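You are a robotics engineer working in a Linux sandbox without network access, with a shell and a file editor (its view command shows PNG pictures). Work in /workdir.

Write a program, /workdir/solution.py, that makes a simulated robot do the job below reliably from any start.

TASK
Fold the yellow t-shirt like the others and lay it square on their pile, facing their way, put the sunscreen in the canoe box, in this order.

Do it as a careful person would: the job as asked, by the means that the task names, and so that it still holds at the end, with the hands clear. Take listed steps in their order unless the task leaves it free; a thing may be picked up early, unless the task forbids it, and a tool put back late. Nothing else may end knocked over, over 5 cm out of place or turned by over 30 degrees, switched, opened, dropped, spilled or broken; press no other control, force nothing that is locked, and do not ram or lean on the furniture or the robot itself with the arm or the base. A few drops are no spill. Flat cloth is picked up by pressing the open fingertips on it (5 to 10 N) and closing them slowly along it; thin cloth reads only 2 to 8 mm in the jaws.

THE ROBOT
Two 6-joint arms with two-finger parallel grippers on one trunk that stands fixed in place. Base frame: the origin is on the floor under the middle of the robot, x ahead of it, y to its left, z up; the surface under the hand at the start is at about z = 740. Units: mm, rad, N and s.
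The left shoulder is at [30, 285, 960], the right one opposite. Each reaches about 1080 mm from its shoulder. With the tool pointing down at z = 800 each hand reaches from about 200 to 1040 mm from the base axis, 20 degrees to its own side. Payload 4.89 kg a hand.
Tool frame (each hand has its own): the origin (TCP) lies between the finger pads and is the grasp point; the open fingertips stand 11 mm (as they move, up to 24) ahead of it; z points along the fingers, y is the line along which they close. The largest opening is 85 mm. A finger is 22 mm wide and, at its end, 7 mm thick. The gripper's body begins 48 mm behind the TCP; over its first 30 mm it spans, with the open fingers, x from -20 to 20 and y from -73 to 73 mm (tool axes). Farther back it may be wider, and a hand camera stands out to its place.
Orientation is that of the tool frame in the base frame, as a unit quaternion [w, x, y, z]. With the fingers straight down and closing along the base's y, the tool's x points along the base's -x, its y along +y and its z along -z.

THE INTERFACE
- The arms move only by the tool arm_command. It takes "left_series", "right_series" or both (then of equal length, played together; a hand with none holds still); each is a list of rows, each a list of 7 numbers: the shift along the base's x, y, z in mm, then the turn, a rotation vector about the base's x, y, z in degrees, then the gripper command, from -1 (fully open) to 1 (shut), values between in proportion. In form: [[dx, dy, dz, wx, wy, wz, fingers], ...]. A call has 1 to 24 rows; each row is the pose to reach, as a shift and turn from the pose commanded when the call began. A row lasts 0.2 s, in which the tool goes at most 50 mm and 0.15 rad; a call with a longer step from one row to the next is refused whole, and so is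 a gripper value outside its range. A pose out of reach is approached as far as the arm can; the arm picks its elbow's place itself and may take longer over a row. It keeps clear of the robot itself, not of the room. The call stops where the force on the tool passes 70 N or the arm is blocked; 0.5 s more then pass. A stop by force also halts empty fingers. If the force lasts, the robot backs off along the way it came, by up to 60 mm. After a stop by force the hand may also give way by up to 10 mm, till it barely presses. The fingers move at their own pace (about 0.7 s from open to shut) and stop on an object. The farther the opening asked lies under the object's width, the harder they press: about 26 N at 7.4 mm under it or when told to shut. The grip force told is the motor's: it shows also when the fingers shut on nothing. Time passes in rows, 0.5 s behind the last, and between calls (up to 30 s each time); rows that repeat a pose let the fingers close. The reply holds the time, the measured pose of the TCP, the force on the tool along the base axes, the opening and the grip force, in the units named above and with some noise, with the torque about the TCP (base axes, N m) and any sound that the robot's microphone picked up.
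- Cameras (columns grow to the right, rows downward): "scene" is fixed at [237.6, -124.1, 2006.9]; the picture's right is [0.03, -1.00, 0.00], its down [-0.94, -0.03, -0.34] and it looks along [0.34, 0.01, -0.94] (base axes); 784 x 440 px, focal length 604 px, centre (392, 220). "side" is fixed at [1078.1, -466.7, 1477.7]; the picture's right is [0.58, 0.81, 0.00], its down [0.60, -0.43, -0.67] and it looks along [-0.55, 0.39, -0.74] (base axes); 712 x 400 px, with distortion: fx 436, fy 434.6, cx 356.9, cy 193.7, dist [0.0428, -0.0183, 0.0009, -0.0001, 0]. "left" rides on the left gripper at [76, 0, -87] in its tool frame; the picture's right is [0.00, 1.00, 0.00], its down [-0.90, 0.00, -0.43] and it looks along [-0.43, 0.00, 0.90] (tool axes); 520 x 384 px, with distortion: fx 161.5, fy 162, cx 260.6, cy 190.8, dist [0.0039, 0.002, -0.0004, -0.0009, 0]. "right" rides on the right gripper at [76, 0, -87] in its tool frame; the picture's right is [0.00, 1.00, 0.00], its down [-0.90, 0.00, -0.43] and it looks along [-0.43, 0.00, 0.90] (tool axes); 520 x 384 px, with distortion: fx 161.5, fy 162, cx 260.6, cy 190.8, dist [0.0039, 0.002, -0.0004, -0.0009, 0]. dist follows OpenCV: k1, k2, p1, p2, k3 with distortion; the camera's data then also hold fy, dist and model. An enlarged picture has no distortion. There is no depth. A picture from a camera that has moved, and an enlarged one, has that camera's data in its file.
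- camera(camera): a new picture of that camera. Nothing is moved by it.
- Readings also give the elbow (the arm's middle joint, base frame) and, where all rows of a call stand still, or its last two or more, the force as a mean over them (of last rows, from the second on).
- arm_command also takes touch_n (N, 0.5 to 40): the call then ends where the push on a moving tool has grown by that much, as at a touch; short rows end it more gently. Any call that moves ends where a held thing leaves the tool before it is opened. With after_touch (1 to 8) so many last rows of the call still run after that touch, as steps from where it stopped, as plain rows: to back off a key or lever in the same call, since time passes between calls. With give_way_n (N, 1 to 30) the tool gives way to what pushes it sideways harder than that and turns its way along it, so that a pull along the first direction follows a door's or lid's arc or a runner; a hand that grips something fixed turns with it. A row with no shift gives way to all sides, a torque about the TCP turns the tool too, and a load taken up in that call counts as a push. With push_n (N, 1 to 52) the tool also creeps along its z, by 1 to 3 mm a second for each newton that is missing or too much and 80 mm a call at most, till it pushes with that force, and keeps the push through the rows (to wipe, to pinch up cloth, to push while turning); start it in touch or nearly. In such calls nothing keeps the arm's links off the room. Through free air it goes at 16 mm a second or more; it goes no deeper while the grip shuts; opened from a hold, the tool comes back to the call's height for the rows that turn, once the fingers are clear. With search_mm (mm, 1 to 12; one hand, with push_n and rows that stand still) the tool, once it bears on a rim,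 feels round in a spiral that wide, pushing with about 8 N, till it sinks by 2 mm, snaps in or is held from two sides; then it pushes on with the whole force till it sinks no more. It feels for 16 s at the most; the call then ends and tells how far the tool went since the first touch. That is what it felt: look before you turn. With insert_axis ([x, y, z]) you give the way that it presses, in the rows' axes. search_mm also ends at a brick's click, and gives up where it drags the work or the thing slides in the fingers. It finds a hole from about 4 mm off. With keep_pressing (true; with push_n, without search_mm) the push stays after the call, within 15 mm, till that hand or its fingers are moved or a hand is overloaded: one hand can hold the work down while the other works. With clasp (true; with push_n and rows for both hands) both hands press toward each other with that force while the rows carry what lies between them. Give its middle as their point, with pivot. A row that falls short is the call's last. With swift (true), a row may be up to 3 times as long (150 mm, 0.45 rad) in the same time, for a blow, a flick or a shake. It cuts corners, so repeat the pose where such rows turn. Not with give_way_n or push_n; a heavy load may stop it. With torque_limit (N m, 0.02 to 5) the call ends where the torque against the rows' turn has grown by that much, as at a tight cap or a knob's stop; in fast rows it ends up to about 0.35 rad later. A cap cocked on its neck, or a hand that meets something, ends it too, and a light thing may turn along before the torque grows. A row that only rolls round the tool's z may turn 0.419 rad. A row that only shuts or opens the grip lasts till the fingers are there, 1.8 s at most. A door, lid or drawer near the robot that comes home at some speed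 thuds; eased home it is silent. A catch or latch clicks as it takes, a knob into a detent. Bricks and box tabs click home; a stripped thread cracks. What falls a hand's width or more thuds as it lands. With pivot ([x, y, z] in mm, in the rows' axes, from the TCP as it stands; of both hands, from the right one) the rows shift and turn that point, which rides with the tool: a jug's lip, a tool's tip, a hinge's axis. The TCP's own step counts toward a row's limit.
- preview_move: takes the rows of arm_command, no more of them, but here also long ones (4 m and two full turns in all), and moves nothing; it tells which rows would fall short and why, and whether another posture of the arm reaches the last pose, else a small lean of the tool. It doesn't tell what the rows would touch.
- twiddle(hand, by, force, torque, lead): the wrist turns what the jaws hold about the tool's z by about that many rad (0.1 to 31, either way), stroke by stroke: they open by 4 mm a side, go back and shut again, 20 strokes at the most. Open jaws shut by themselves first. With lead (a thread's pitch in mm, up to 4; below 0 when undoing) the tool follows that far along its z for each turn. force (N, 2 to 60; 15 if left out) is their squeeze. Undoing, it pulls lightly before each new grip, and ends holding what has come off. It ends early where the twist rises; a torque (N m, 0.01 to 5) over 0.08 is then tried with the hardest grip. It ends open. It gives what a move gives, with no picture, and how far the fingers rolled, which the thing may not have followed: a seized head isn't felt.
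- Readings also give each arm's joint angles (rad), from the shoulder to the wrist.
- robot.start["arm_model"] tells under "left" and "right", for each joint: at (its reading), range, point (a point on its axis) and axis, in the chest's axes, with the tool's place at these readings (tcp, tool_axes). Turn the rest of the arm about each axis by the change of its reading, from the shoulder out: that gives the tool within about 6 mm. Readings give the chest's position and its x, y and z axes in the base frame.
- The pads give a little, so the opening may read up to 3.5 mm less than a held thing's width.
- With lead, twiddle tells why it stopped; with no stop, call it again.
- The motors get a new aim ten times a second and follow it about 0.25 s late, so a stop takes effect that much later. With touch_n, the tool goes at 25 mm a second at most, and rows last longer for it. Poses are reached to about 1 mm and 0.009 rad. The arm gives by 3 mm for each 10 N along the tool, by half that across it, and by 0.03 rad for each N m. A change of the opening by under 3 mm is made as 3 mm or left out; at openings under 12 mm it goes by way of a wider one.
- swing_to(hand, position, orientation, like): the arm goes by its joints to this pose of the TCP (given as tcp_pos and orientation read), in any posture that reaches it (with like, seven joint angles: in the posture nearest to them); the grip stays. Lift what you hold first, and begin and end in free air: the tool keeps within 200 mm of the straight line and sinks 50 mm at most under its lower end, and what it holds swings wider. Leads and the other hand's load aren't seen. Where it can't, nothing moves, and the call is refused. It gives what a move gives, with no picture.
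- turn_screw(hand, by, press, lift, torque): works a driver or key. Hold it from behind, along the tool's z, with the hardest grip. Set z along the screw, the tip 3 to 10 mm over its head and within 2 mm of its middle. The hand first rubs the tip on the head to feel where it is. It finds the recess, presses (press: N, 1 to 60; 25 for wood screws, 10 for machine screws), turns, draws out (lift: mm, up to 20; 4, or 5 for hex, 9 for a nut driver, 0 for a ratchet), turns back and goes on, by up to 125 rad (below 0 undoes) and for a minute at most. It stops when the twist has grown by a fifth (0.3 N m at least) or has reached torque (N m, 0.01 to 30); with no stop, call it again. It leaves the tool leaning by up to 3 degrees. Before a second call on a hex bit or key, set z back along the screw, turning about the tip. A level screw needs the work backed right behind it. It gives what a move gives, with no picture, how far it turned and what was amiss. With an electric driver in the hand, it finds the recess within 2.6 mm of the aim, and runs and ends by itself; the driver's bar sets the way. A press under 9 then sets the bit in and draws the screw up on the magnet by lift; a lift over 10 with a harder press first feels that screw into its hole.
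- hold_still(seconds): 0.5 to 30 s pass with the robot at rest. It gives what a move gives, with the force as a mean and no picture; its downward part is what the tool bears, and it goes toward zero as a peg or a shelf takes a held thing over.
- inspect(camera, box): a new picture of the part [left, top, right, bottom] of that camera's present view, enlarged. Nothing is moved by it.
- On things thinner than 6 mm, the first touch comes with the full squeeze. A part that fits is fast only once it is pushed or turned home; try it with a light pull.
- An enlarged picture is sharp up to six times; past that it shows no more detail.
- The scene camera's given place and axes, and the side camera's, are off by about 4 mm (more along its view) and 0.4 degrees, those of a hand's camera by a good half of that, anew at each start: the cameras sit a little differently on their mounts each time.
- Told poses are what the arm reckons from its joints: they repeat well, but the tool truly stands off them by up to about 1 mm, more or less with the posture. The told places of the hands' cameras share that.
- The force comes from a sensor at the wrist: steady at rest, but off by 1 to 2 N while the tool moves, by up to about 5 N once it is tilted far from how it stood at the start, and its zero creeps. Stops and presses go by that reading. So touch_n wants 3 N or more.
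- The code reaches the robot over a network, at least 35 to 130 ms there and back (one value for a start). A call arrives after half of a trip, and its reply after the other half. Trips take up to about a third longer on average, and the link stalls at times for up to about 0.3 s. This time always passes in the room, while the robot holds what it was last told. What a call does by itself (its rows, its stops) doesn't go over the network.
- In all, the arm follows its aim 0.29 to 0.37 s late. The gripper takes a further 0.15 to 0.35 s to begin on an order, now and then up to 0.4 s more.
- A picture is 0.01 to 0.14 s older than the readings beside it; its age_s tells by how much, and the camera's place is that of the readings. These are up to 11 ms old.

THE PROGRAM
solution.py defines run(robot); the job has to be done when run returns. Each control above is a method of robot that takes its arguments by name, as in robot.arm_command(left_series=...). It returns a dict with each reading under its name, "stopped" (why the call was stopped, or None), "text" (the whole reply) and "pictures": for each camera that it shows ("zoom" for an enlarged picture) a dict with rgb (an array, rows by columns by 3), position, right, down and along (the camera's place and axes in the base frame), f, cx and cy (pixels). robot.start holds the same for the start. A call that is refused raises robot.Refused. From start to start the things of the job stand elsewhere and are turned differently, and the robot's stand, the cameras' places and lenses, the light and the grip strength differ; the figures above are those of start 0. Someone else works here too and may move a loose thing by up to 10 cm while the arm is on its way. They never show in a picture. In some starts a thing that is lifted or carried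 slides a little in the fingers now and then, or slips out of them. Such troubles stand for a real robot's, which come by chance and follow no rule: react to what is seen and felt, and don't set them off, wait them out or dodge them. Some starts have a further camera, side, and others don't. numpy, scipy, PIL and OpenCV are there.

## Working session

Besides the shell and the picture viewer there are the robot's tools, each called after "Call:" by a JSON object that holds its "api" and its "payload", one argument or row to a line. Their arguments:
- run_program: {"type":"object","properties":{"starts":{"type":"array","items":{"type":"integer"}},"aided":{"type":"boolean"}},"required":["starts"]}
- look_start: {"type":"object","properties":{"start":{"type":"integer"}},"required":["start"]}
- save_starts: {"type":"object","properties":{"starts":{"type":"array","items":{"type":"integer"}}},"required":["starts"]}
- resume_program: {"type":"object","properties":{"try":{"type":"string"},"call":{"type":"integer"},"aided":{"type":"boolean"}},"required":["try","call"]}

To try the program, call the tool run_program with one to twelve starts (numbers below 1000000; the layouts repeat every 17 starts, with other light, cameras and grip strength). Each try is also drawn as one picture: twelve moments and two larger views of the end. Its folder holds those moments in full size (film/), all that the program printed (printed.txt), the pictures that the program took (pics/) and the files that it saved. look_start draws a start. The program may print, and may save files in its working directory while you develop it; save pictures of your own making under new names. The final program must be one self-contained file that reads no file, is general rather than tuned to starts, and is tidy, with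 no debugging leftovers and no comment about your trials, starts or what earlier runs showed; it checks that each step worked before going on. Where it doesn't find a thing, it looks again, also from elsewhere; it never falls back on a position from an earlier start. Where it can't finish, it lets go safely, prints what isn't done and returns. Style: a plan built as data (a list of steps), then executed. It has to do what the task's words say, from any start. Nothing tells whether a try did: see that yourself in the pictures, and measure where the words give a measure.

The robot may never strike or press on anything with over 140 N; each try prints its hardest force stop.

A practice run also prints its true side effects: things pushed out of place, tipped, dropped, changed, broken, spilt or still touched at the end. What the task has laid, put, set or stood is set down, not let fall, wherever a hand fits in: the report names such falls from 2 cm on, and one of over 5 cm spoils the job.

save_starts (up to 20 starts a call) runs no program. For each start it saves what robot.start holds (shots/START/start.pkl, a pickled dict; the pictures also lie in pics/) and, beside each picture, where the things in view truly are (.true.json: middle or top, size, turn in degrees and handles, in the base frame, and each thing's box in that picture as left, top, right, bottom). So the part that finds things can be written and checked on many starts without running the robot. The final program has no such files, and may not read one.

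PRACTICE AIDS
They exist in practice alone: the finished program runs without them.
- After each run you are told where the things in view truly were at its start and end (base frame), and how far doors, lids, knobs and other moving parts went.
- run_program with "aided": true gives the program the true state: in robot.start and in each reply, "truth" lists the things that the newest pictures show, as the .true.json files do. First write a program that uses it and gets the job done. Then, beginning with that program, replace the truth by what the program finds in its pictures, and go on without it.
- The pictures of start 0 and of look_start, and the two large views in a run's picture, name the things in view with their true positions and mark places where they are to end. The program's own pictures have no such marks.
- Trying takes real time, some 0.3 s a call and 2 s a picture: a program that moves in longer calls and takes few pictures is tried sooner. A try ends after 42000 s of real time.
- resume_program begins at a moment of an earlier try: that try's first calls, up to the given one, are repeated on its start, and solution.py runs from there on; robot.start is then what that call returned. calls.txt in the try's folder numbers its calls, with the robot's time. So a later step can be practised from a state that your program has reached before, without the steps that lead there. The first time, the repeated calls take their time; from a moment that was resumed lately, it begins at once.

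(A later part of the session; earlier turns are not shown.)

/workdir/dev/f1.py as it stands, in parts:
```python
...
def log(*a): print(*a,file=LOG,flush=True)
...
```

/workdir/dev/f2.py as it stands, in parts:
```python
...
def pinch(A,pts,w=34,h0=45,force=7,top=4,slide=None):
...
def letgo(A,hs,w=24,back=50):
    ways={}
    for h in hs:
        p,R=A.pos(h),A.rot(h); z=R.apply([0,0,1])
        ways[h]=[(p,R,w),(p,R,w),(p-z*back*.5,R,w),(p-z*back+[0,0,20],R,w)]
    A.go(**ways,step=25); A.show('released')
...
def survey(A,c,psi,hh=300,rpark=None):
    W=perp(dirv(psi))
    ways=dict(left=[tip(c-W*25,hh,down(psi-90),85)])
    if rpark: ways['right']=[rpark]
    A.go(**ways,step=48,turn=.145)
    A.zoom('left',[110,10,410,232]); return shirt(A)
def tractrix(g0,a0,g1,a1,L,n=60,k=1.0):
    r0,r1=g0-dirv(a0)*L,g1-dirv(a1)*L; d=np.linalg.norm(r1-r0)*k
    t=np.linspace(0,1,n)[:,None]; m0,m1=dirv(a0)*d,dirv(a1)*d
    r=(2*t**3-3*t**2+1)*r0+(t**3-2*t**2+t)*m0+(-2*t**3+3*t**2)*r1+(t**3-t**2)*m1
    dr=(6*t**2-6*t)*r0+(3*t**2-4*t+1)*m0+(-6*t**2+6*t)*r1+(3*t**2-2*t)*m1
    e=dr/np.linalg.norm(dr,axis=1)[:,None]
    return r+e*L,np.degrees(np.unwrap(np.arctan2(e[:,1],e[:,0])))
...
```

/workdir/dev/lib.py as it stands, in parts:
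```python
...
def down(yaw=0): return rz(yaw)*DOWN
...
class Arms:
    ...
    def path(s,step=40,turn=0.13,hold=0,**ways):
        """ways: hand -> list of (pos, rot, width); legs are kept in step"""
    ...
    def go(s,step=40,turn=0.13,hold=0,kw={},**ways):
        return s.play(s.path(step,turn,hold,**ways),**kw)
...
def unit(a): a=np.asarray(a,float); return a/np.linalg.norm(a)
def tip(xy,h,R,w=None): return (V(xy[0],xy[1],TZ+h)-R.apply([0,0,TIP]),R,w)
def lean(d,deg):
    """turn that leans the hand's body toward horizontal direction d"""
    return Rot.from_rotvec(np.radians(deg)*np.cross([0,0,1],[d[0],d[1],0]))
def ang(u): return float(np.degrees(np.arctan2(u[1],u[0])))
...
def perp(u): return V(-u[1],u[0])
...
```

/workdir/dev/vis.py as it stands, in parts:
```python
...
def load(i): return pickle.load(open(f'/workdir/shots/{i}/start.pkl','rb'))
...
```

```bash
cd /workdir; cat dev/f1.py dev/f2.py dev/e4.py
```

```text
import sys
LOG=open('log.txt','w')
def log(*a): print(*a,file=LOG,flush=True)
Arms.show=lambda s,tag='': log(tag,'t=%.1f'%s.r['clock'],s.r.get('stopped') or '',*['| %s %s F%s w%.1f g%.1f'%(h[0],np.round(s.r[h+'_tcp_pos']).astype(int).tolist(),np.round(s.r[h+'_force']).astype(int).tolist(),s.r[h+'_width'],s.r[h+'_grasp_force']) for h in HANDS])
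def azimuth(h,xy):
    q=V(*xy[:2])-BASE[h][:2]; return ang(q)+(1 if h=='left' else -1)*np.degrees(np.arcsin(134/np.linalg.norm(q)))
def reach_along(h,xy,hh,R,d,w=None,lim=795):
    for deg in range(0,40,1):
        t=tip(xy,hh,lean(d,deg)*R,w)
        if stretch(h,t[0],t[1])<lim: break
    return deg
def flip_keys(n,u,xe,psi=-12,rl=0):
    v=perp(u); a=n+u*24+v*92; b=n+u*418+v*92; half=np.linalg.norm(b-a)/2+3
    a0=ang(u); a1=180+psi; U=dirv(psi); W=perp(U)
    yl=max(-180,azimuth('left',b)-168-a0)
    tl=reach_along('left',b,0,down(a0+yl),-u)
    grip={'right':lean(u,rl)*down(a0),'left':lean(-u,tl)*down(a0+yl)}
    hem=V(max(365,xe+30+16+258*W[0]),320); Me=hem+U*half; M0=(a+b)/2
    keys=[(M0+V(-15,-15),a0,45),(V(min(M0[0]-40,660),M0[1]-40),a0+22,230),(V(560,150),80,400),(Me-W*340+U*40,a1-25,390),(Me-W*350,a1,365),
          (Me-W*310,a1,325),(Me-W*170,a1,175),(Me-W*80,a1,80),(Me-W*22,a1,28),(Me,a1,20)]
    ways={h:[] for h in HANDS}
    for i,(M,al,hh) in enumerate(keys):
        for h,sg in (('left',1),('right',-1)):
            R=rz(al-a0)*grip[h] if i<2 else down(al+(yl if h=='left' else 0))
            ways[h].append(reach(h,M+dirv(al)*sg*half,hh,R))
    return {'right':(a,grip['right']),'left':(b,grip['left'])},ways
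def pv(A,tag,**ways):
    a={}
    for h,t in ways.items():
        p0,r0=A.pos(h),A.rot(h)
        a[h+'_series']=[[*map(float,p-p0),*map(float,np.degrees((r*r0.inv()).as_rotvec())),0] for p,r,w in t]
    try:
        r=A.robot.preview_move(**a); print(tag,'->',r['text'][:330].replace('\n',' | ').replace('; another posture of the arm reaches the last pose',''))
    except Exception as e: print(tag,'EXC',e)
IDS={237:0,397:17,727:34,606:51,597:68,468:20,551:37,826:54,816:71}
_play=Arms.play
def play(s,tracks,**kw):
    r=_play(s,tracks,**kw)
    if 'push_n' not in kw and 'touch_n' not in kw:
        for h,t in tracks.items():
            e=np.linalg.norm(s.pos(h)-t[-1][0])
            if e>6: log('!!! SHORT',h,round(e),r['text'][:260].replace('\n',' | '))
    return r
Arms.play=play
def pinch(A,pts,w=34,h0=45,force=7,top=4,slide=None):
    W=w if isinstance(w,dict) else {h:w for h in pts}
    A.go(**{h:[tip(p,h0,R,W[h]),tip(p,top,R,W[h])] for h,(p,R) in pts.items()},step=45,turn=.145,hold=1)
    hs=list(pts)
    A.play({h:[(A.pos(h),A.rot(h),W[h])]*2 for h in hs},push_n=force)
    tr={}
    for h in hs:
        d=V(*slide[h],0) if slide else V(0,0,0)
        ws=list(np.linspace(W[h],18,4))[1:]+[0,0,0,0]
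        tr[h]=[(A.pos(h)+d*(W[h]-max(x,4))/2,A.rot(h),x) for x in ws]
    A.play(tr,push_n=force); A.show('pinched')
    for k in range(2):
        weak=[h for h in hs if A.r[h+'_grasp_force']<10]
        if not weak: break
        A.still(weak,[0]*4); A.show('wait')
        weak=[h for h in hs if A.r[h+'_grasp_force']<10]
        if not weak: break
        A.still(weak,[16,0,0,0]); A.show('regrip')
def letgo(A,hs,w=24,back=50):
    ways={}
    for h in hs:
        p,R=A.pos(h),A.rot(h); z=R.apply([0,0,1])
        ways[h]=[(p,R,w),(p,R,w),(p-z*back*.5,R,w),(p-z*back+[0,0,20],R,w)]
    A.go(**ways,step=25); A.show('released')
def shirt(A):
    t=truth(A); log(t); return t
def survey(A,c,psi,hh=300,rpark=None):
    W=perp(dirv(psi))
    ways=dict(left=[tip(c-W*25,hh,down(psi-90),85)])
    if rpark: ways['right']=[rpark]
    A.go(**ways,step=48,turn=.145)
    A.zoom('left',[110,10,410,232]); return shirt(A)
def tractrix(g0,a0,g1,a1,L,n=60,k=1.0):
    r0,r1=g0-dirv(a0)*L,g1-dirv(a1)*L; d=np.linalg.norm(r1-r0)*k
    t=np.linspace(0,1,n)[:,None]; m0,m1=dirv(a0)*d,dirv(a1)*d
    r=(2*t**3-3*t**2+1)*r0+(t**3-2*t**2+t)*m0+(-2*t**3+3*t**2)*r1+(t**3-t**2)*m1
    dr=(6*t**2-6*t)*r0+(3*t**2-4*t+1)*m0+(-6*t**2+6*t)*r1+(3*t**2-2*t)*m1
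    e=dr/np.linalg.norm(dr,axis=1)[:,None]
    return r+e*L,np.degrees(np.unwrap(np.arctan2(e[:,1],e[:,0])))
def boxdist(p,C,U,hl=114,hw=95):
    q=np.abs([(p-C)@U,(p-C)@perp(U)])-[hl,hw]
    return np.linalg.norm(np.maximum(q,0))+min(max(q),0)
def run(robot):
    t0=time.time()
    A=Arms(robot); P=robot.start['pictures']; cams={'side':P['side']}
    sid=IDS[int(P['scene']['position'][0])]
    v2,v4={0:('a','diag'),17:('b','side'),34:('c','cornerU'),51:('a','side'),68:('c','diag'),20:('b','cornerU')}[sid]; log('VAR',v2,v4)
    C,pa=(V(720,508),13) if sid%17==0 else (V(666,519),8); xe=250
    t=[t for t in robot.start['truth'] if t['name']=='yellow t-shirt'][0]
    n=V(*t['neck'][:2]); u=unit((V(*t['own_corners'][0][:2])+V(*t['own_corners'][1][:2]))/2-n)
    psi=-12; U=dirv(psi); W=perp(U)
    g,ways=flip_keys(n,u,xe,psi,15)
    A.go(left=[tip(g['left'][0]-u*60,120,down(-85),34),tip(g['left'][0],60,g['left'][1],34)],right=[tip(g['right'][0]+V(0,-250),200,down(0),34)],step=48,turn=.145)
    pinch(A,g,w=36)
    A.go(step=28,**{h:ways[h][:2] for h in HANDS}); A.show('lifted')
    A.go(step=35,hold=3,**{h:ways[h][2:5] for h in HANDS}); A.show('turned'); watch(A,cams,V(480,50),300,150)
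    A.go(step=22,**{h:ways[h][5:] for h in HANDS}); A.show('laid')
    letgo(A,HANDS)
    c=(ways['left'][-1][0][:2]+ways['right'][-1][0][:2])/2-W*150
    t=survey(A,c,psi,320,tip(c+U*170-W*300,150,down(psi)))
    log('time',time.time()-t0)
    # P2
    n=V(*t['neck'][:2]); hc=V(*t['own_corners'][0][:2]); st=V(*t['own_corners'][3][:2])
    for k in range(3): U=unit(n-(hc+W*166)); W=perp(U)
    psi=ang(U); log('psi',psi)
    off=lambda p: (n-p)@W-90
    R=down(psi); wS=34
    gs=st+W*(48-wS/2)-U*6; es=off(st)-48
    if v2=='a': gh=hc+W*25+U*15; eh=off(hc)-42; Rh=R; wH=34; sl=W
    if v2=='b': gh=hc+W*12+U*26; eh=off(hc)-12; Rh=down(psi+90); wH=36; sl=U
    if v2=='c': gh=hc+W*8+U*15; eh=off(hc)-28; Rh=lean(-W,5)*R; wH=40; sl=W
    A.go(left=[tip(gh,70,Rh,wH)],step=48,turn=.145)
    pinch(A,{'right':(gs,R),'left':(gh,Rh)},w={'right':wS,'left':wH},slide={'right':W,'left':sl})
    ways={}
    for h,e,R0,ln in (('right',es,R,0),('left',eh,Rh,40)):
        p0=(A.pos(h)+A.rot(h).apply([0,0,TIP]))[:2]
        if h=='left' and v2=='b': p0=p0-U*10
        ways[h]=[reach(h,p0+W*(e*(1-np.cos(th))-6*th/np.pi),4+e*.88*np.sin(th)+14*min(1,th),lean(W,ln*th/np.pi)*R0) for th in np.linspace(0,np.pi,9)[1:]]
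    A.go(step=22,**{h:ways[h][:4] for h in HANDS}); A.show('mid'); watch(A,cams,n-U*220,280,60)
    A.go(step=22,**{h:ways[h][4:] for h in HANDS}); A.show('over')
    letgo(A,HANDS)
    c=n-U*215
    t=survey(A,c,psi,280,tip(c+U*190-W*220,130,down(psi+60)))
    log('time',time.time()-t0)
    # P3
    n=V(*t['neck'][:2]); cs=np.array(t['corners'])[:,:2]; s=(cs-c)@U; hem=cs[s<0].mean(0); top=cs[s>0].mean(0)
    U=unit(top-hem); W=perp(U); psi=ang(U); n=n+W*((top-n)@W); L=(n-hem)@U; log('strip',psi,L)
    Rs={'left':down(psi-90),'right':down(psi+90)}; sg={'left':1,'right':-1}
    tl=reach_along('right',n-U*27-W*70,0,Rs['right'],-W); Rs['right']=lean(-W,tl)*Rs['right']
    A.go(**{h:[tip(n-U*27+W*sg[h]*72,90,Rs[h],40)] for h in HANDS},step=48,turn=.145)
    pinch(A,{h:(n-U*27+W*sg[h]*70,Rs[h]) for h in HANDS},w=40,top=8,slide={h:-U for h in HANDS})
    e=(L+6)/2-47; Rs={'left':down(psi-90),'right':down(psi+90)}
    ways={h:[reach(h,n-U*(47+e*(1-np.cos(th))-4*th/np.pi)+W*sg[h]*72,6+e*.85*np.sin(th)+18*min(1,th),lean(-U,30*max(0,th/np.pi*2-1))*Rs[h]) for th in np.linspace(0,np.pi,11)[1:]] for h in HANDS}
    A.go(step=25,**{h:ways[h][:5] for h in HANDS}); A.show('mid'); watch(A,cams,n-U*260,250,60)
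    A.go(step=22,**{h:ways[h][5:] for h in HANDS}); A.show('over')
    letgo(A,HANDS)
    c=hem+U*105
    PU=dirv(pa); PW=perp(PU)
    t=survey(A,c,psi,230,tip(c-W*300+U*60,200,down(psi+90)))
    log('time',time.time()-t0)
    # P4
    cs=np.array(t['corners'])[:,:2]; s=(cs-cs.mean(0))@U; F=cs[s>0].mean(0); B=cs[s<0].mean(0); U=unit(F-B); W=perp(U); psi=ang(U)
    wid=np.ptp((cs[s>0]-F)@W); c=F-U*110; log('package',F,psi,wid)
    rp,rR=aim((*(C-PW*430+PU*20),TZ+250),(*(C-PW*120-PU*60),TZ+110),(0,0,1))
    look=lambda r=260: handwatch(A,'right',C-PW*90-PU*50,r,60)
    if v4=='diag': loc=V(110-24,wid/2-24); ca=42
    if v4=='cornerU': loc=V(110-14,wid/2-26); ca=0
    if v4=='side': loc=V(5,wid/2-14); ca=90
    g0=c+U*loc[0]+W*loc[1]; cd=dirv(psi+ca); R=down(psi+ca-90)
    A.go(left=[tip(g0,80,lean(cd,10)*R,45)],step=48,turn=.145)
    pinch(A,{'left':(g0,lean(cd,10)*R)},w=45,top=12,h0=60,slide={'left':-cd})
    loc=loc-dirv(ca)*20; g0=c+U*loc[0]+W*loc[1]
    b=ang(loc); r=np.linalg.norm(loc); Lr=r+7000/r
    g1=C+PU*loc[0]+PW*loc[1]+dirv(pa+b)*8
    G,al=tractrix(g0,psi+b,g1,pa+b,Lr)
    S=np.r_[0,np.cumsum(np.linalg.norm(np.diff(G,axis=0),axis=1))]
    way=[]
    for s in np.linspace(0,S[-1],int(S[-1]/18)+1)[1:]:
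        p=V(np.interp(s,S,G[:,0]),np.interp(s,S,G[:,1])); a=np.interp(s,S,al); d=boxdist(p,C,PU); left=S[-1]-s
        hh=np.interp(d,[30,140],[110,35]); hh=min(hh,np.interp(left,[0,25,110,190],[62,70,85,115]))
        way.append(tip(p,hh,down(a-b+ca-90)))
    log('path',[np.round(w[0]).astype(int).tolist() for w in way[::3]])
    k=len(way)
    A.go(left=way[:k-14],step=25); A.go(right=[(rp,rR)],step=48,turn=.145); look()
    for i in (14,10,6): A.go(left=way[k-i:k-i+4] if i>6 else way[k-i:],step=25); look()
    A.show('on pile')
    letgo(A,['left'],w=30)
    A.go(left=[tip(C+PU*30,260,down(pa),85)],step=48,turn=.145); handwatch(A,'right',C,180,70); handwatch(A,'left',C,200,50)
    shirt(A); log('time',time.time()-t0)
```

```bash
cd /workdir; cat dev/vis.py dev/sheet.py; ls runs; ls shots; ls shots/0 shots/0/pics; cat shots/0/pics/*scene*.true.json
```

```text
import numpy as np, cv2, pickle, json
def project(cam,P):
    P=np.asarray(P,float)-np.asarray(cam['position'])
    z=P@np.asarray(cam['along']); x=P@np.asarray(cam['right'])/z; y=P@np.asarray(cam['down'])/z
    if cam.get('dist') is not None:
        k1,k2,p1,p2,k3=cam['dist']; r2=x*x+y*y; g=1+k1*r2+k2*r2**2+k3*r2**3
        x,y=x*g+2*p1*x*y+p2*(r2+2*x*x), y*g+p1*(r2+2*y*y)+2*p2*x*y
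    u=cam['f']*x+cam['cx']; v=cam.get('fy',cam['f'])*y+cam['cy']
    u=np.where(z>0,u,-1e4)
    return np.stack([u,v],-1)
def ortho(cam,z=742,x0=150,x1=1150,y0=-700,y1=900,s=2.0):
    xs=np.arange(x1,x0,-s); ys=np.arange(y1,y0,-s)
    X,Y=np.meshgrid(xs,ys,indexing='ij')
    uv=project(cam,np.stack([X,Y,np.full_like(X,z)],-1)).astype(np.float32)
    return cv2.remap(cam['rgb'],uv[...,0],uv[...,1],cv2.INTER_LINEAR)
def grid(im,x1,y1,s,step=100):
    im=im.copy();h,w=im.shape[:2]
    for x in range(-2000,2000,step):
        r=int(round((x1-x)/s))
        if 0<=r<h: cv2.line(im,(0,r),(w,r),(255,255,255),1) if 0 else None; im[r,::6]=255; cv2.putText(im,str(x),(0,r-2),0,0.35,(255,255,255),1)
    for y in range(-2000,2000,step):
        c=int(round((y1-y)/s))
        if 0<=c<w: im[::6,c]=255; cv2.putText(im,str(y),(c+2,10),0,0.35,(255,255,255),1)
    return im
def load(i): return pickle.load(open(f'/workdir/shots/{i}/start.pkl','rb'))
def loadpic(path):
    c=json.load(open(path.replace('.png','.json'))); c['rgb']=cv2.imread(path)[...,::-1].copy(); return c
def save(p,im): cv2.imwrite(p,im[...,::-1])
def tile(ims,n):
    h=max(i.shape[0] for i in ims); w=max(i.shape[1] for i in ims)
    ims=[np.pad(i,((0,h-i.shape[0]),(0,w-i.shape[1]),(0,0))) for i in ims]
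    while len(ims)%n: ims.append(ims[0]*0)
    return np.vstack([np.hstack(ims[j:j+n]) for j in range(0,len(ims),n)])
import sys,glob
sys.path.insert(0,'/workdir/dev')
from vis import *
run=sys.argv[1]; n=int(sys.argv[2]) if len(sys.argv)>2 else 3; W=int(sys.argv[3]) if len(sys.argv)>3 else 520
sel=sys.argv[4] if len(sys.argv)>4 else ':'
fs=[f for f in sorted(glob.glob(f'/workdir/runs/{run}/pics/*.png')) if not f.split('/')[-1].startswith('000')]
fs=eval(f'fs[{sel}]') if ':' in sel else [fs[int(i)] for i in sel.split(',')]
ims=[]
for f in fs:
    im=cv2.imread(f)[...,::-1]; s=min(W/im.shape[1],W*.68/im.shape[0]); im=cv2.resize(im,None,fx=s,fy=s,interpolation=cv2.INTER_AREA).copy()
    cv2.putText(im,f.split('/')[-1][:-4],(3,14),0,.45,(255,255,255),1); ims.append(im)
save(sys.argv[5] if len(sys.argv)>5 else '/tmp/a.png',tile(ims,n)); print(len(fs))
002_start0
003_start0
003_start3
004_start0
006_start0
006_start17
006_start20
006_start34
006_start51
006_start68
007_start0
0
1
10
11
12
13
14
15
16
17
2
20
3
34
37
4
5
51
54
6
68
7
71
8
9
shots/0:
pics
start.pkl

shots/0/pics:
000_left.json
000_left.png
000_left.true.json
000_right.json
000_right.png
000_right.true.json
000_scene.json
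000_scene.png
000_scene.true.json
000_side.json
000_side.png
000_side.true.json
{"time_s": 0.0, "things": [{"name": "yellow t-shirt", "centre": [712.0, 75.0, 742.0], "corners": [[614.0, 335.0, 743.0], [581.0, -169.0, 743.0], [932.0, -106.0, 742.0], [954.0, 226.0, 742.0]], "top_z": 748.0, "own_corners": [[932.0, -106.0, 742.0], [954.0, 226.0, 742.0], [614.0, 335.0, 743.0], [581.0, -169.0, 743.0]], "lies_open": 1.0, "neck": [509.0, 89.0, 742.0], "box": [185, 113, 420, 308]}, {"name": "sunscreen", "centre": [809.0, -384.0, 789.0], "size": [38.0, 38.0, 98.0], "yaw": 96.0, "tilt": 0, "foot_top_z": [740.0, 838.0], "box": [503, 152, 525, 182]}, {"name": "camp box", "top": [642.0, -328.0, 744.0], "size": [142.0, 102.0], "yaw": 67.0}, {"name": "canoe box", "centre": [642.0, -328.0, 767.0], "size": [150.0, 110.0, 55.0], "yaw": 67.0, "tilt": 0, "foot_top_z": [740.0, 795.0], "box": [449, 202, 525, 278]}, {"name": "folded yellow t-shirt", "centre": [720.0, 508.0, 771.0], "size": [189.0, 229.0, 21.0], "yaw": 103.0, "tilt": 0, "foot_top_z": [761.0, 782.0], "box": [81, 149, 148, 248]}, {"name": "folded yellow t-shirt", "centre": [721.0, 499.0, 750.0], "size": [189.0, 229.0, 21.0], "yaw": 100.0, "tilt": 0, "foot_top_z": [738.0, 762.0], "box": [96, 151, 155, 248]}]}
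```

View /workdir/start0/pics/000_scene.png

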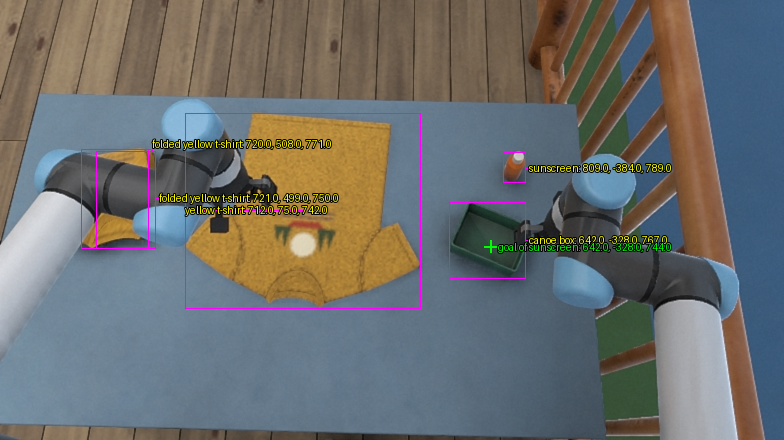

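```bash
cd /workdir; cat > /tmp/lay.py <<'E'
import sys,json,glob
sys.path.insert(0,'/workdir/dev')
import numpy as np
for i in range(17):
    th={}
    for f in sorted(glob.glob(f'/workdir/shots/{i}/pics/*.true.json')):
        for t in json.load(open(f))['things']:
            k=t['name']
            if k.startswith('folded'): k+= 'T' if t['centre'][2]>765 else 'B'
            th[k]=t
    s=th.get('yellow t-shirt'); n=np.array(s['neck'][:2]); h=(np.array(s['own_corners'][0][:2])+np.array(s['own_corners'][1][:2]))/2
    u=h-n
    p=th.get('folded yellow t-shirtT') ; b=th.get('canoe box'); o=th.get('sunscreen')
    print(i,'neck',n,'hd %.0f'%np.degrees(np.arctan2(u[1],u[0])),'pile',p and (p['centre'][:2],p['yaw']-90,p['size']),'box',b and (b['centre'][:2],b['yaw']),'sun',o and o['centre'][:2], [k for k in th if k not in('yellow t-shirt','canoe box','camp box','sunscreen','folded yellow t-shirtT','folded yellow t-shirtB')])
E
python3 /tmp/lay.py
```

```text
0 neck [509.  89.] hd -4 pile ([720.0, 508.0], 13.0, [189.0, 229.0, 21.0]) box ([642.0, -328.0], 67.0) sun [809.0, -384.0] []
1 neck [554.  31.] hd 1 pile None box ([640.0, -336.0], 116.0) sun [861.0, -320.0] []
2 neck [420. 135.] hd -1 pile ([732.0, 560.0], 19.0, [189.0, 229.0, 21.0]) box None sun [871.0, -297.0] []
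3 neck [478.  52.] hd 6 pile ([666.0, 519.0], 8.0, [189.0, 229.0, 21.0]) box ([583.0, -265.0], 168.0) sun [845.0, -298.0] []
4 neck [474. 141.] hd -3 pile ([686.0, 573.0], -13.0, [189.0, 229.0, 21.0]) box ([640.0, -203.0], 79.0) sun [798.0, -317.0] []
5 neck [558. 128.] hd -0 pile None box ([749.0, -275.0], 82.0) sun [857.0, -145.0] []
6 neck [579. 145.] hd -0 pile None box ([793.0, -311.0], 137.0) sun [866.0, -50.0] []
7 neck [508.  76.] hd -0 pile None box ([722.0, -338.0], 57.0) sun [862.0, -310.0] []
8 neck [456. 132.] hd -1 pile None box ([642.0, -264.0], 53.0) sun [814.0, -218.0] []
9 neck [579. 145.] hd -0 pile None box ([702.0, -264.0], 80.0) sun [878.0, -295.0] []
10 neck [498. 147.] hd -2 pile ([708.0, 589.0], -28.0, [189.0, 229.0, 21.0]) box ([686.0, -182.0], 99.0) sun [830.0, -222.0] []
11 neck [479. 145.] hd -0 pile ([769.0, 512.0], -6.0, [189.0, 229.0, 21.0]) box ([643.0, -234.0], 78.0) sun [885.0, -176.0] []
12 neck [549. 131.] hd -3 pile ([749.0, 552.0], -9.0, [189.0, 229.0, 21.0]) box ([782.0, -200.0], 93.0) sun [898.0, -146.0] []
13 neck [518. 110.] hd 3 pile ([775.0, 541.0], -4.0, [189.0, 229.0, 21.0]) box ([713.0, -243.0], 86.0) sun [915.0, -194.0] []
14 neck [418. 130.] hd 0 pile None box ([562.0, -265.0], 116.0) sun [790.0, -114.0] []
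15 neck [575. 138.] hd -2 pile ([742.0, 559.0], 13.0, [189.0, 229.0, 21.0]) box ([928.0, -329.0], 95.0) sun [800.0, -82.0] []
16 neck [431. 121.] hd 3 pile ([774.0, 521.0], -11.0, [189.0, 229.0, 21.0]) box ([673.0, -278.0], 109.0) sun [864.0, -102.0] []
```

```bash
cd /workdir; python3 - <<'E'
s=open('dev/e4.py').read()
s=s.replace("20:('b','cornerU')}[sid]","20:('b','cornerU'),37:('a','cornerU'),54:('b','diag'),71:('c','side')}[sid]")
s=s.replace("C-PW*430+PU*20","C-PW*430-PU*130")
s=s.replace("""    if v4=='diag': loc""","""    if v4=='side':
        g0=c+U*96; R=down(psi-90)
        A.go(left=[tip(g0,80,lean(U,10)*R,45)],step=48,turn=.145)
        pinch(A,{'left':(g0,lean(U,10)*R)},w=45,top=12,h0=60,slide={'left':-U})
        G,al=tractrix(c+U*76,psi,C-PW*250+PU*76,pa,160,n=14)
        A.go(left=[tip(p,26,down(a-90)) for p,a in zip(G,al)],step=30); letgo(A,['left'],w=30)
        t=survey(A,C-PW*250,pa,230); U=PU
        cs=np.array(t['corners'])[:,:2]; s=(cs-cs.mean(0))@U; F=cs[s>0].mean(0); B=cs[s<0].mean(0); U=unit(F-B); W=perp(U); psi=ang(U)
        wid=np.ptp((cs[s>0]-F)@W); c=F-U*110; log('package',F,psi,wid)
    if v4=='diag': loc""")
s=s.replace("A.go(left=way[:k-14],step=25); A.go(right","""if k>14: A.go(left=way[:k-14],step=25)
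    A.go(right""")
s=s.replace("A.go(left=way[k-i:k-i+4] if i>6 else way[k-i:],step=25); look()","A.go(left=(way[max(0,k-i):max(1,k-i+4)] if i>6 else way[k-i:]),step=25); look()")
open('dev/e4.py','w').write(s)
E
cat dev/lib.py dev/f1.py dev/f2.py dev/e4.py > solution.py; python3 -m py_compile solution.py && echo ok
```

```text
ok
```

Call:
{"api": "run_program", "payload": {
  "starts": [0,17,34,51,68,20,37,54,71],
  "aided": true
}}

```text
start 0: the program crashed; ended at 47 s after 19 calls; force stops 0; side effects: none; picture: runs/008_start0/film.png
truly, at the start (base frame, mm): yellow t-shirt middle [712.0, 75.0, 742.0], its own corners (two of the hem, then the upper outer ends) [[932.0, -106.0, 742.0], [954.0, 226.0, 742.0], [614.0, 335.0, 743.0], [581.0, -169.0, 743.0]], the middle of its top edge [509.0, 89.0, 742.0], 100% lying open; sunscreen middle [809.0, -384.0, 789.0], turned 96.0 degrees; camp box top [642.0, -328.0, 744.0], turned 67.0 degrees; canoe box middle [642.0, -328.0, 767.0], turned 67.0 degrees; folded yellow t-shirt middle [720.0, 508.0, 771.0], turned 103.0 degrees; folded yellow t-shirt middle [721.0, 499.0, 750.0], turned 100.0 degrees
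truly, at the end (base frame, mm): yellow t-shirt middle [559.0, 180.0, 744.0], its own corners (two of the hem, then the upper outer ends) [[311.0, 104.0, 742.0], [347.0, 270.0, 748.0], [662.0, 114.0, 750.0], [624.0, -38.0, 742.0]], the middle of its top edge [760.0, 168.0, 742.0], 74% lying open; sunscreen middle [809.0, -384.0, 789.0], turned 96.0 degrees; camp box top [642.0, -328.0, 744.0], turned 67.0 degrees; folded yellow t-shirt middle [720.0, 508.0, 771.0], turned 103.0 degrees; folded yellow t-shirt middle [721.0, 499.0, 750.0], turned 100.0 degrees
Traceback (most recent call last):
  File "solution.py", line 237, in run
    A.go(step=22,**{h:ways[h][:4] for h in HANDS}); A.show('mid'); watch(A,cams,n-U*220,280,60)
    ~~~~^^^^^^^^^^^^^^^^^^^^^^^^^^^^^^^^^^^^^^^^^^
  File "solution.py", line 52, in go
    return s.play(s.path(step,turn,hold,**ways),**kw)
           ~~~~~~^^^^^^^^^^^^^^^^^^^^^^^^^^^^^^^^^^^^
  File "solution.py", line 152, in play
    r=_play(s,tracks,**kw)
  File "solution.py", line 30, in play
    s.r=s.robot.arm_command(**a,**kw)
        ~~~~~~~~~~~~~~~~~~~^^^^^^^^^^
Refused: row 1 steps farther than a row can; nothing moved

start 17: the program ran to its end; ended at 116 s after 59 calls; force stops 0; side effects: none; picture: runs/008_start17/film.png
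truly, at the start (base frame, mm): yellow t-shirt middle [712.0, 75.0, 742.0], its own corners (two of the hem, then the upper outer ends) [[932.0, -106.0, 742.0], [954.0, 226.0, 742.0], [614.0, 335.0, 743.0], [581.0, -169.0, 743.0]], the middle of its top edge [509.0, 89.0, 742.0], 100% lying open; sunscreen middle [809.0, -384.0, 789.0], turned 96.0 degrees; camp box top [642.0, -328.0, 744.0], turned 67.0 degrees; canoe box middle [642.0, -328.0, 767.0], turned 67.0 degrees
truly, at the end (base frame, mm): yellow t-shirt middle [730.0, 520.0, 789.0], its own corners (two of the hem, then the upper outer ends) [[652.0, 381.0, 742.0], [631.0, 539.0, 800.0], [685.0, 500.0, 788.0], [698.0, 401.0, 762.0]], the middle of its top edge [698.0, 554.0, 800.0], 32% lying open; sunscreen middle [809.0, -384.0, 789.0], turned 96.0 degrees; camp box top [642.0, -328.0, 744.0], turned 67.0 degrees; folded yellow t-shirt middle [720.0, 508.0, 771.0], turned 103.0 degrees; folded yellow t-shirt middle [721.0, 499.0, 750.0], turned 100.0 degrees

start 34: the program crashed; ended at 50 s after 21 calls; force stops 0; side effects: none; picture: runs/008_start34/film.png
truly, at the start (base frame, mm): yellow t-shirt middle [712.0, 75.0, 742.0], its own corners (two of the hem, then the upper outer ends) [[932.0, -106.0, 742.0], [954.0, 226.0, 742.0], [614.0, 335.0, 743.0], [581.0, -169.0, 743.0]], the middle of its top edge [509.0, 89.0, 742.0], 100% lying open; sunscreen middle [809.0, -384.0, 789.0], turned 96.0 degrees; camp box top [642.0, -328.0, 744.0], turned 67.0 degrees; canoe box middle [642.0, -328.0, 767.0], turned 67.0 degrees
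truly, at the end (base frame, mm): yellow t-shirt middle [560.0, 177.0, 745.0], its own corners (two of the hem, then the upper outer ends) [[310.0, 109.0, 742.0], [350.0, 270.0, 751.0], [663.0, 114.0, 748.0], [614.0, -30.0, 741.0]], the middle of its top edge [759.0, 160.0, 742.0], 75% lying open; sunscreen middle [809.0, -384.0, 789.0], turned 96.0 degrees; camp box top [642.0, -328.0, 744.0], turned 67.0 degrees; folded yellow t-shirt middle [720.0, 508.0, 771.0], turned 103.0 degrees; folded yellow t-shirt middle [721.0, 499.0, 750.0], turned 100.0 degrees
Traceback (most recent call last):
  File "solution.py", line 237, in run
    A.go(step=22,**{h:ways[h][:4] for h in HANDS}); A.show('mid'); watch(A,cams,n-U*220,280,60)
    ~~~~^^^^^^^^^^^^^^^^^^^^^^^^^^^^^^^^^^^^^^^^^^
  File "solution.py", line 52, in go
    return s.play(s.path(step,turn,hold,**ways),**kw)
           ~~~~~~^^^^^^^^^^^^^^^^^^^^^^^^^^^^^^^^^^^^
  File "solution.py", line 152, in play
    r=_play(s,tracks,**kw)
  File "solution.py", line 30, in play
    s.r=s.robot.arm_command(**a,**kw)
        ~~~~~~~~~~~~~~~~~~~^^^^^^^^^^
Refused: row 1 steps farther than a row can; nothing moved

start 51: the program crashed; ended at 42 s after 19 calls; force stops 0; side effects: none; picture: runs/008_start51/film.png
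truly, at the start (base frame, mm): yellow t-shirt middle [712.0, 75.0, 742.0], its own corners (two of the hem, then the upper outer ends) [[932.0, -106.0, 742.0], [954.0, 226.0, 742.0], [614.0, 335.0, 743.0], [581.0, -169.0, 743.0]], the middle of its top edge [509.0, 89.0, 742.0], 100% lying open; sunscreen middle [809.0, -384.0, 789.0], turned 96.0 degrees; camp box top [642.0, -328.0, 744.0], turned 67.0 degrees; canoe box middle [642.0, -328.0, 767.0], turned 67.0 degrees
truly, at the end (base frame, mm): yellow t-shirt middle [561.0, 181.0, 745.0], its own corners (two of the hem, then the upper outer ends) [[313.0, 102.0, 742.0], [346.0, 270.0, 748.0], [666.0, 116.0, 748.0], [621.0, -41.0, 741.0]], the middle of its top edge [761.0, 174.0, 742.0], 75% lying open; sunscreen middle [809.0, -384.0, 789.0], turned 96.0 degrees; camp box top [642.0, -328.0, 744.0], turned 67.0 degrees; folded yellow t-shirt middle [720.0, 508.0, 771.0], turned 103.0 degrees; folded yellow t-shirt middle [721.0, 499.0, 750.0], turned 100.0 degrees
Traceback (most recent call last):
  File "solution.py", line 237, in run
    A.go(step=22,**{h:ways[h][:4] for h in HANDS}); A.show('mid'); watch(A,cams,n-U*220,280,60)
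    ~~~~^^^^^^^^^^^^^^^^^^^^^^^^^^^^^^^^^^^^^^^^^^
  File "solution.py", line 52, in go
    return s.play(s.path(step,turn,hold,**ways),**kw)
           ~~~~~~^^^^^^^^^^^^^^^^^^^^^^^^^^^^^^^^^^^^
  File "solution.py", line 152, in play
    r=_play(s,tracks,**kw)
  File "solution.py", line 30, in play
    s.r=s.robot.arm_command(**a,**kw)
        ~~~~~~~~~~~~~~~~~~~^^^^^^^^^^
Refused: row 1 steps farther than a row can; nothing moved

start 68: the program ran to its end; ended at 121 s after 56 calls; force stops 0; side effects: none; picture: runs/008_start68/film.png
truly, at the start (base frame, mm): yellow t-shirt middle [712.0, 75.0, 742.0], its own corners (two of the hem, then the upper outer ends) [[932.0, -106.0, 742.0], [954.0, 226.0, 742.0], [614.0, 335.0, 743.0], [581.0, -169.0, 743.0]], the middle of its top edge [509.0, 89.0, 742.0], 100% lying open; sunscreen middle [809.0, -384.0, 789.0], turned 96.0 degrees; camp box top [642.0, -328.0, 744.0], turned 67.0 degrees; canoe box middle [642.0, -328.0, 767.0], turned 67.0 degrees; folded yellow t-shirt middle [720.0, 508.0, 771.0], turned 103.0 degrees; folded yellow t-shirt middle [721.0, 499.0, 750.0], turned 100.0 degrees
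truly, at the end (base frame, mm): yellow t-shirt middle [739.0, 487.0, 792.0], its own corners (two of the hem, then the upper outer ends) [[662.0, 413.0, 791.0], [652.0, 478.0, 801.0], [719.0, 445.0, 805.0], [738.0, 391.0, 776.0]], the middle of its top edge [640.0, 479.0, 798.0], 28% lying open; sunscreen middle [809.0, -384.0, 789.0], turned 96.0 degrees; camp box top [642.0, -328.0, 744.0], turned 67.0 degrees; folded yellow t-shirt middle [726.0, 518.0, 771.0], turned 106.0 degrees; folded yellow t-shirt middle [722.0, 500.0, 750.0], turned 100.0 degrees

start 20: the program crashed; ended at 54 s after 21 calls; force stops 0; side effects: none; picture: runs/008_start20/film.png
truly, at the start (base frame, mm): yellow t-shirt middle [680.0, 74.0, 742.0], its own corners (two of the hem, then the upper outer ends) [[928.0, -66.0, 742.0], [892.0, 265.0, 742.0], [539.0, 313.0, 743.0], [593.0, -189.0, 743.0]], the middle of its top edge [478.0, 52.0, 742.0], 100% lying open; sunscreen middle [845.0, -298.0, 789.0], turned -3.0 degrees; camp box top [583.0, -265.0, 744.0], turned 168.0 degrees; canoe box middle [583.0, -265.0, 767.0], turned 168.0 degrees; folded yellow t-shirt middle [666.0, 519.0, 771.0], turned 98.0 degrees; folded yellow t-shirt middle [666.0, 511.0, 750.0], turned 95.0 degrees
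truly, at the end (base frame, mm): yellow t-shirt middle [558.0, 180.0, 744.0], its own corners (two of the hem, then the upper outer ends) [[309.0, 103.0, 742.0], [347.0, 269.0, 753.0], [661.0, 114.0, 748.0], [618.0, -41.0, 744.0]], the middle of its top edge [759.0, 168.0, 742.0], 75% lying open; sunscreen middle [845.0, -298.0, 789.0], turned -3.0 degrees; camp box top [583.0, -265.0, 744.0], turned 168.0 degrees; folded yellow t-shirt middle [666.0, 511.0, 750.0], turned 95.0 degrees; folded yellow t-shirt middle [666.0, 519.0, 771.0], turned 98.0 degrees; canoe box middle [583.0, -265.0, 767.0], turned 168.0 degrees
Traceback (most recent call last):
  File "solution.py", line 237, in run
    A.go(step=22,**{h:ways[h][:4] for h in HANDS}); A.show('mid'); watch(A,cams,n-U*220,280,60)
    ~~~~^^^^^^^^^^^^^^^^^^^^^^^^^^^^^^^^^^^^^^^^^^
  File "solution.py", line 52, in go
    return s.play(s.path(step,turn,hold,**ways),**kw)
           ~~~~~~^^^^^^^^^^^^^^^^^^^^^^^^^^^^^^^^^^^^
  File "solution.py", line 152, in play
    r=_play(s,tracks,**kw)
  File "solution.py", line 30, in play
    s.r=s.robot.arm_command(**a,**kw)
        ~~~~~~~~~~~~~~~~~~~^^^^^^^^^^
Refused: row 1 steps farther than a row can; nothing moved

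start 37: the program ran to its end; ended at 111 s after 55 calls; force stops 0; side effects: none; picture: runs/008_start37/film.png
truly, at the start (base frame, mm): yellow t-shirt middle [680.0, 74.0, 742.0], its own corners (two of the hem, then the upper outer ends) [[928.0, -66.0, 742.0], [892.0, 265.0, 742.0], [539.0, 313.0, 743.0], [593.0, -189.0, 743.0]], the middle of its top edge [478.0, 52.0, 742.0], 100% lying open; sunscreen middle [845.0, -298.0, 789.0], turned -3.0 degrees; camp box top [583.0, -265.0, 744.0], turned 168.0 degrees; canoe box middle [583.0, -265.0, 767.0], turned 168.0 degrees
truly, at the end (base frame, mm): yellow t-shirt middle [685.0, 512.0, 796.0], its own corners (two of the hem, then the upper outer ends) [[602.0, 458.0, 800.0], [596.0, 502.0, 788.0], [652.0, 460.0, 817.0], [669.0, 432.0, 796.0]], the middle of its top edge [575.0, 502.0, 783.0], 26% lying open; sunscreen middle [845.0, -298.0, 789.0], turned -3.0 degrees; camp box top [583.0, -265.0, 744.0], turned 168.0 degrees; folded yellow t-shirt middle [666.0, 520.0, 771.0], turned 98.0 degrees; folded yellow t-shirt middle [666.0, 511.0, 750.0], turned 95.0 degrees

start 54: the program crashed; ended at 99 s after 46 calls; force stops 0; side effects: none; picture: runs/008_start54/film.png
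truly, at the start (base frame, mm): yellow t-shirt middle [680.0, 74.0, 742.0], its own corners (two of the hem, then the upper outer ends) [[928.0, -66.0, 742.0], [892.0, 265.0, 742.0], [539.0, 313.0, 743.0], [593.0, -189.0, 743.0]], the middle of its top edge [478.0, 52.0, 742.0], 100% lying open; sunscreen middle [845.0, -298.0, 789.0], turned -3.0 degrees; camp box top [583.0, -265.0, 744.0], turned 168.0 degrees; canoe box middle [583.0, -265.0, 767.0], turned 168.0 degrees; folded yellow t-shirt middle [666.0, 519.0, 771.0], turned 98.0 degrees; folded yellow t-shirt middle [666.0, 511.0, 750.0], turned 95.0 degrees
truly, at the end (base frame, mm): yellow t-shirt middle [559.0, 208.0, 748.0], its own corners (two of the hem, then the upper outer ends) [[353.0, 221.0, 751.0], [345.0, 273.0, 753.0], [648.0, 113.0, 746.0], [669.0, 132.0, 760.0]], the middle of its top edge [745.0, 154.0, 742.0], 47% lying open; sunscreen middle [845.0, -298.0, 789.0], turned -3.0 degrees; camp box top [583.0, -265.0, 744.0], turned 168.0 degrees; canoe box middle [583.0, -265.0, 767.0], turned 168.0 degrees; folded yellow t-shirt middle [666.0, 519.0, 771.0], turned 98.0 degrees; folded yellow t-shirt middle [666.0, 511.0, 750.0], turned 95.0 degrees
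Traceback (most recent call last):
  File "solution.py", line 291, in run
    if k>14: A.go(left=way[:k-14],step=25)
             ~~~~^^^^^^^^^^^^^^^^^^^^^^^^^
  File "solution.py", line 52, in go
    return s.play(s.path(step,turn,hold,**ways),**kw)
           ~~~~~~^^^^^^^^^^^^^^^^^^^^^^^^^^^^^^^^^^^^
  File "solution.py", line 152, in play
    r=_play(s,tracks,**kw)
  File "solution.py", line 30, in play
    s.r=s.robot.arm_command(**a,**kw)
        ~~~~~~~~~~~~~~~~~~~^^^^^^^^^^
Refused: row 1 steps farther than a row can; nothing moved

start 71: the program ran to its end; ended at 135 s after 61 calls; force stops 0; side effects: none; picture: runs/008_start71/film.png
truly, at the start (base frame, mm): yellow t-shirt middle [680.0, 74.0, 742.0], its own corners (two of the hem, then the upper outer ends) [[928.0, -66.0, 742.0], [892.0, 265.0, 742.0], [539.0, 313.0, 743.0], [593.0, -189.0, 743.0]], the middle of its top edge [478.0, 52.0, 742.0], 100% lying open; sunscreen middle [845.0, -298.0, 789.0], turned -3.0 degrees; camp box top [583.0, -265.0, 744.0], turned 168.0 degrees; canoe box middle [583.0, -265.0, 767.0], turned 168.0 degrees
truly, at the end (base frame, mm): yellow t-shirt middle [675.0, 509.0, 794.0], its own corners (two of the hem, then the upper outer ends) [[587.0, 489.0, 792.0], [581.0, 528.0, 798.0], [647.0, 448.0, 805.0], [646.0, 477.0, 790.0]], the middle of its top edge [567.0, 508.0, 785.0], 25% lying open; sunscreen middle [845.0, -298.0, 789.0], turned -3.0 degrees; camp box top [583.0, -265.0, 744.0], turned 168.0 degrees; folded yellow t-shirt middle [662.0, 545.0, 771.0], turned 101.0 degrees; folded yellow t-shirt middle [665.0, 520.0, 750.0], turned 96.0 degrees
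```

```bash
cd /workdir
cat runs/008_start37/log.txt | cut -c1-330; ls runs/008_start37 runs/008_start37/pics | head -60; python3 dev/sheet.py 008_start37 4 480
```

```text
VAR a cornerU
pinched t=17.7  | l [884, 189, 766] F[0, -1, 7] w7.1 g2.9 | r [499, 147, 767] F[2, -2, 7] w3.2 g25.2
wait t=19.2  | l [884, 189, 766] F[0, -1, 7] w7.1 g2.9 | r [499, 147, 767] F[2, -2, 7] w3.2 g24.8
regrip t=21.9  | l [883, 189, 767] F[0, 0, 3] w4.1 g25.2 | r [499, 147, 767] F[2, -2, 7] w3.2 g24.9
lifted t=24.5  | l [824, 223, 990] F[-1, 0, -1] w4.1 g24.9 | r [476, 36, 990] F[2, 0, -2] w3.2 g25.1
turned t=31.4  | l [293, -22, 1129] F[2, 0, 0] w3.6 g25.1 | r [683, -106, 1129] F[-1, 0, 0] w3.2 g24.7
laid t=37.9  | l [365, 320, 784] F[0, 0, 0] w3.6 g25.2 | r [753, 233, 783] F[-3, 0, 1] w3.2 g24.9
released t=39.9  | l [365, 320, 853] F[0, 0, 0] w23.7 g0.0 | r [746, 226, 852] F[-1, 0, 0] w23.9 g0.1
{'name': 'yellow t-shirt', 'centre': [561.0, 179.0, 745.0], 'corners': [[364.0, 342.0, 756.0], [308.0, 99.0, 742.0], [627.0, -19.0, 750.0], [773.0, 240.0, 752.0]], 'top_z': 767.0, 'own_corners': [[311.0, 111.0, 742.0], [352.0, 269.0, 752.0], [664.0, 113.0, 747.0], [605.0, -18.0, 741.0]], 'lies_open': 0.74, 'neck': [760.0, 160.0,
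time 876.6263990402222
psi -15.33514444826188
pinched t=53.4  | l [336, 146, 766] F[-2, 0, 11] w6.0 g3.3 | r [612, 27, 767] F[-1, -2, 7] w3.2 g25.0
wait t=55.4  | l [336, 145, 766] F[0, 0, 4] w3.6 g24.5 | r [612, 27, 767] F[-1, -2, 7] w3.2 g25.3
mid t=57.6  | l [346, 183, 808] F[0, 0, 0] w3.6 g24.8 | r [630, 97, 844] F[0, -1, 0] w3.2 g24.7
over t=60.0  | l [356, 221, 776] F[0, 0, 2] w3.6 g25.0 | r [650, 165, 783] F[0, 0, 0] w3.2 g25.1
released t=62.2  | l [365, 252, 834] F[0, 0, 0] w24.4 g0.1 | r [650, 165, 852] F[-1, 0, -1] w24.4 g0.1
{'name': 'yellow t-shirt', 'centre': [568.0, 204.0, 748.0], 'corners': [[364.0, 343.0, 755.0], [329.0, 189.0, 752.0], [726.0, 85.0, 746.0], [773.0, 240.0, 752.0]], 'top_z': 780.0, 'own_corners': [[343.0, 210.0, 761.0], [352.0, 270.0, 752.0], [664.0, 113.0, 746.0], [656.0, 141.0, 755.0]], 'lies_open': 0.51, 'neck': [760.0, 160.0,
time 1298.5897846221924
strip -14.403626118558675 426.8702539667023
pinched t=72.8  | l [735, 239, 768] F[1, -1, 8] w3.6 g24.4 | r [700, 103, 769] F[1, 0, 6] w2.8 g3.7
wait t=74.2  | l [735, 239, 768] F[1, -2, 8] w3.6 g25.0 | r [700, 103, 769] F[1, 0, 7] w2.8 g3.3
regrip t=77.9  | l [735, 239, 768] F[0, -1, 8] w3.6 g24.3 | r [700, 103, 770] F[-1, -1, 2] w2.0 g24.9
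mid t=81.5  | l [570, 283, 928] F[0, 0, 0] w3.6 g24.5 | r [533, 143, 926] F[-1, 0, 0] w2.0 g24.8
!!! SHORT left 52 clock: 85.5 | left_tcp_pos: [409.7, 323.9, 835.2] | left_orientation: [0.158, 0.775, 0.599, 0.123] | left_force: [0.3, -0.1, 0.1] | left_wrist_torque: [0.02, 0.08, 0.01] | left_width: 3.6 | left_grasp_force: 24.8 | left_joint angles: [-0.25, -0.028, 0.0, 2.777, 3.107, 1.382
!!! SHORT right 47 clock: 85.5 | left_tcp_pos: [409.7, 323.9, 835.2] | left_orientation: [0.158, 0.775, 0.599, 0.123] | left_force: [0.3, -0.1, 0.1] | left_wrist_torque: [0.02, 0.08, 0.01] | left_width: 3.6 | left_grasp_force: 24.8 | left_joint angles: [-0.25, -0.028, 0.0, 2.777, 3.107, 1.382
over t=85.5  | l [410, 324, 835] F[0, 0, 0] w3.6 g24.8 | r [370, 186, 831] F[-2, 1, 2] w2.0 g24.9
released t=87.9  | l [390, 329, 901] F[0, 0, 0] w24.4 g0.1 | r [351, 190, 896] F[-2, 0, 0] w23.9 g0.1
{'name': 'yellow t-shirt', 'centre': [443.0, 238.0, 755.0], 'corners': [[362.0, 349.0, 761.0], [330.0, 187.0, 752.0], [517.0, 140.0, 745.0], [559.0, 309.0, 746.0]], 'top_z': 786.0, 'own_corners': [[348.0, 215.0, 763.0], [353.0, 270.0, 753.0], [396.0, 197.0, 778.0], [411.0, 176.0, 755.0]], 'lies_open': 0.25, 'neck': [339.0, 264.0
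time 1768.0419571399689
package [538.  224.5] -12.76556578105862 174.10313410803647
pinched t=96.1  | l [522, 290, 772] F[2, 0, 6] w8.4 g24.9 | r [432, -65, 964] F[0, 0, 0] w23.9 g0.0
path [[528, 307, 820], [555, 354, 856], [581, 401, 874], [608, 448, 874], [637, 494, 862], [671, 536, 846], [709, 574, 836]]
on pile t=105.6  | l [738, 596, 827] F[-1, -1, 0] w7.6 g24.0 | r [606, 189, 974] F[-1, -2, 1] w23.9 g0.1
released t=107.9  | l [738, 596, 896] F[0, 0, 0] w30.4 g0.1 | r [607, 189, 973] F[-1, -2, 2] w23.9 g0.1
{'name': 'yellow t-shirt', 'centre': [685.0, 512.0, 796.0], 'corners': [[758.0, 624.0, 798.0], [574.0, 590.0, 782.0], [605.0, 409.0, 793.0], [785.0, 454.0, 786.0]], 'top_z': 826.0, 'own_corners': [[602.0, 458.0, 800.0], [596.0, 502.0, 788.0], [652.0, 460.0, 817.0], [669.0, 432.0, 796.0]], 'lies_open': 0.26, 'neck': [575.0, 502.0
time 2248.543224096298
runs/008_start37:
calls.txt
film
film.png
log.txt
pics
printed.txt
solution.py

runs/008_start37/pics:
000_left.json
000_left.png
000_right.json
000_right.png
000_scene.json
000_scene.png
000_side.json
000_side.png
014_zoom.json
014_zoom.png
021_zoom.json
021_zoom.png
030_zoom.json
030_zoom.png
035_zoom.json
035_zoom.png
046_zoom.json
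046_zoom.png
051_zoom.json
051_zoom.png
060_zoom.json
060_zoom.png
062_zoom.json
062_zoom.png
064_zoom.json
064_zoom.png
067_zoom.json
067_zoom.png
070_zoom.json
070_zoom.png
071_zoom.json
071_zoom.png
12
```

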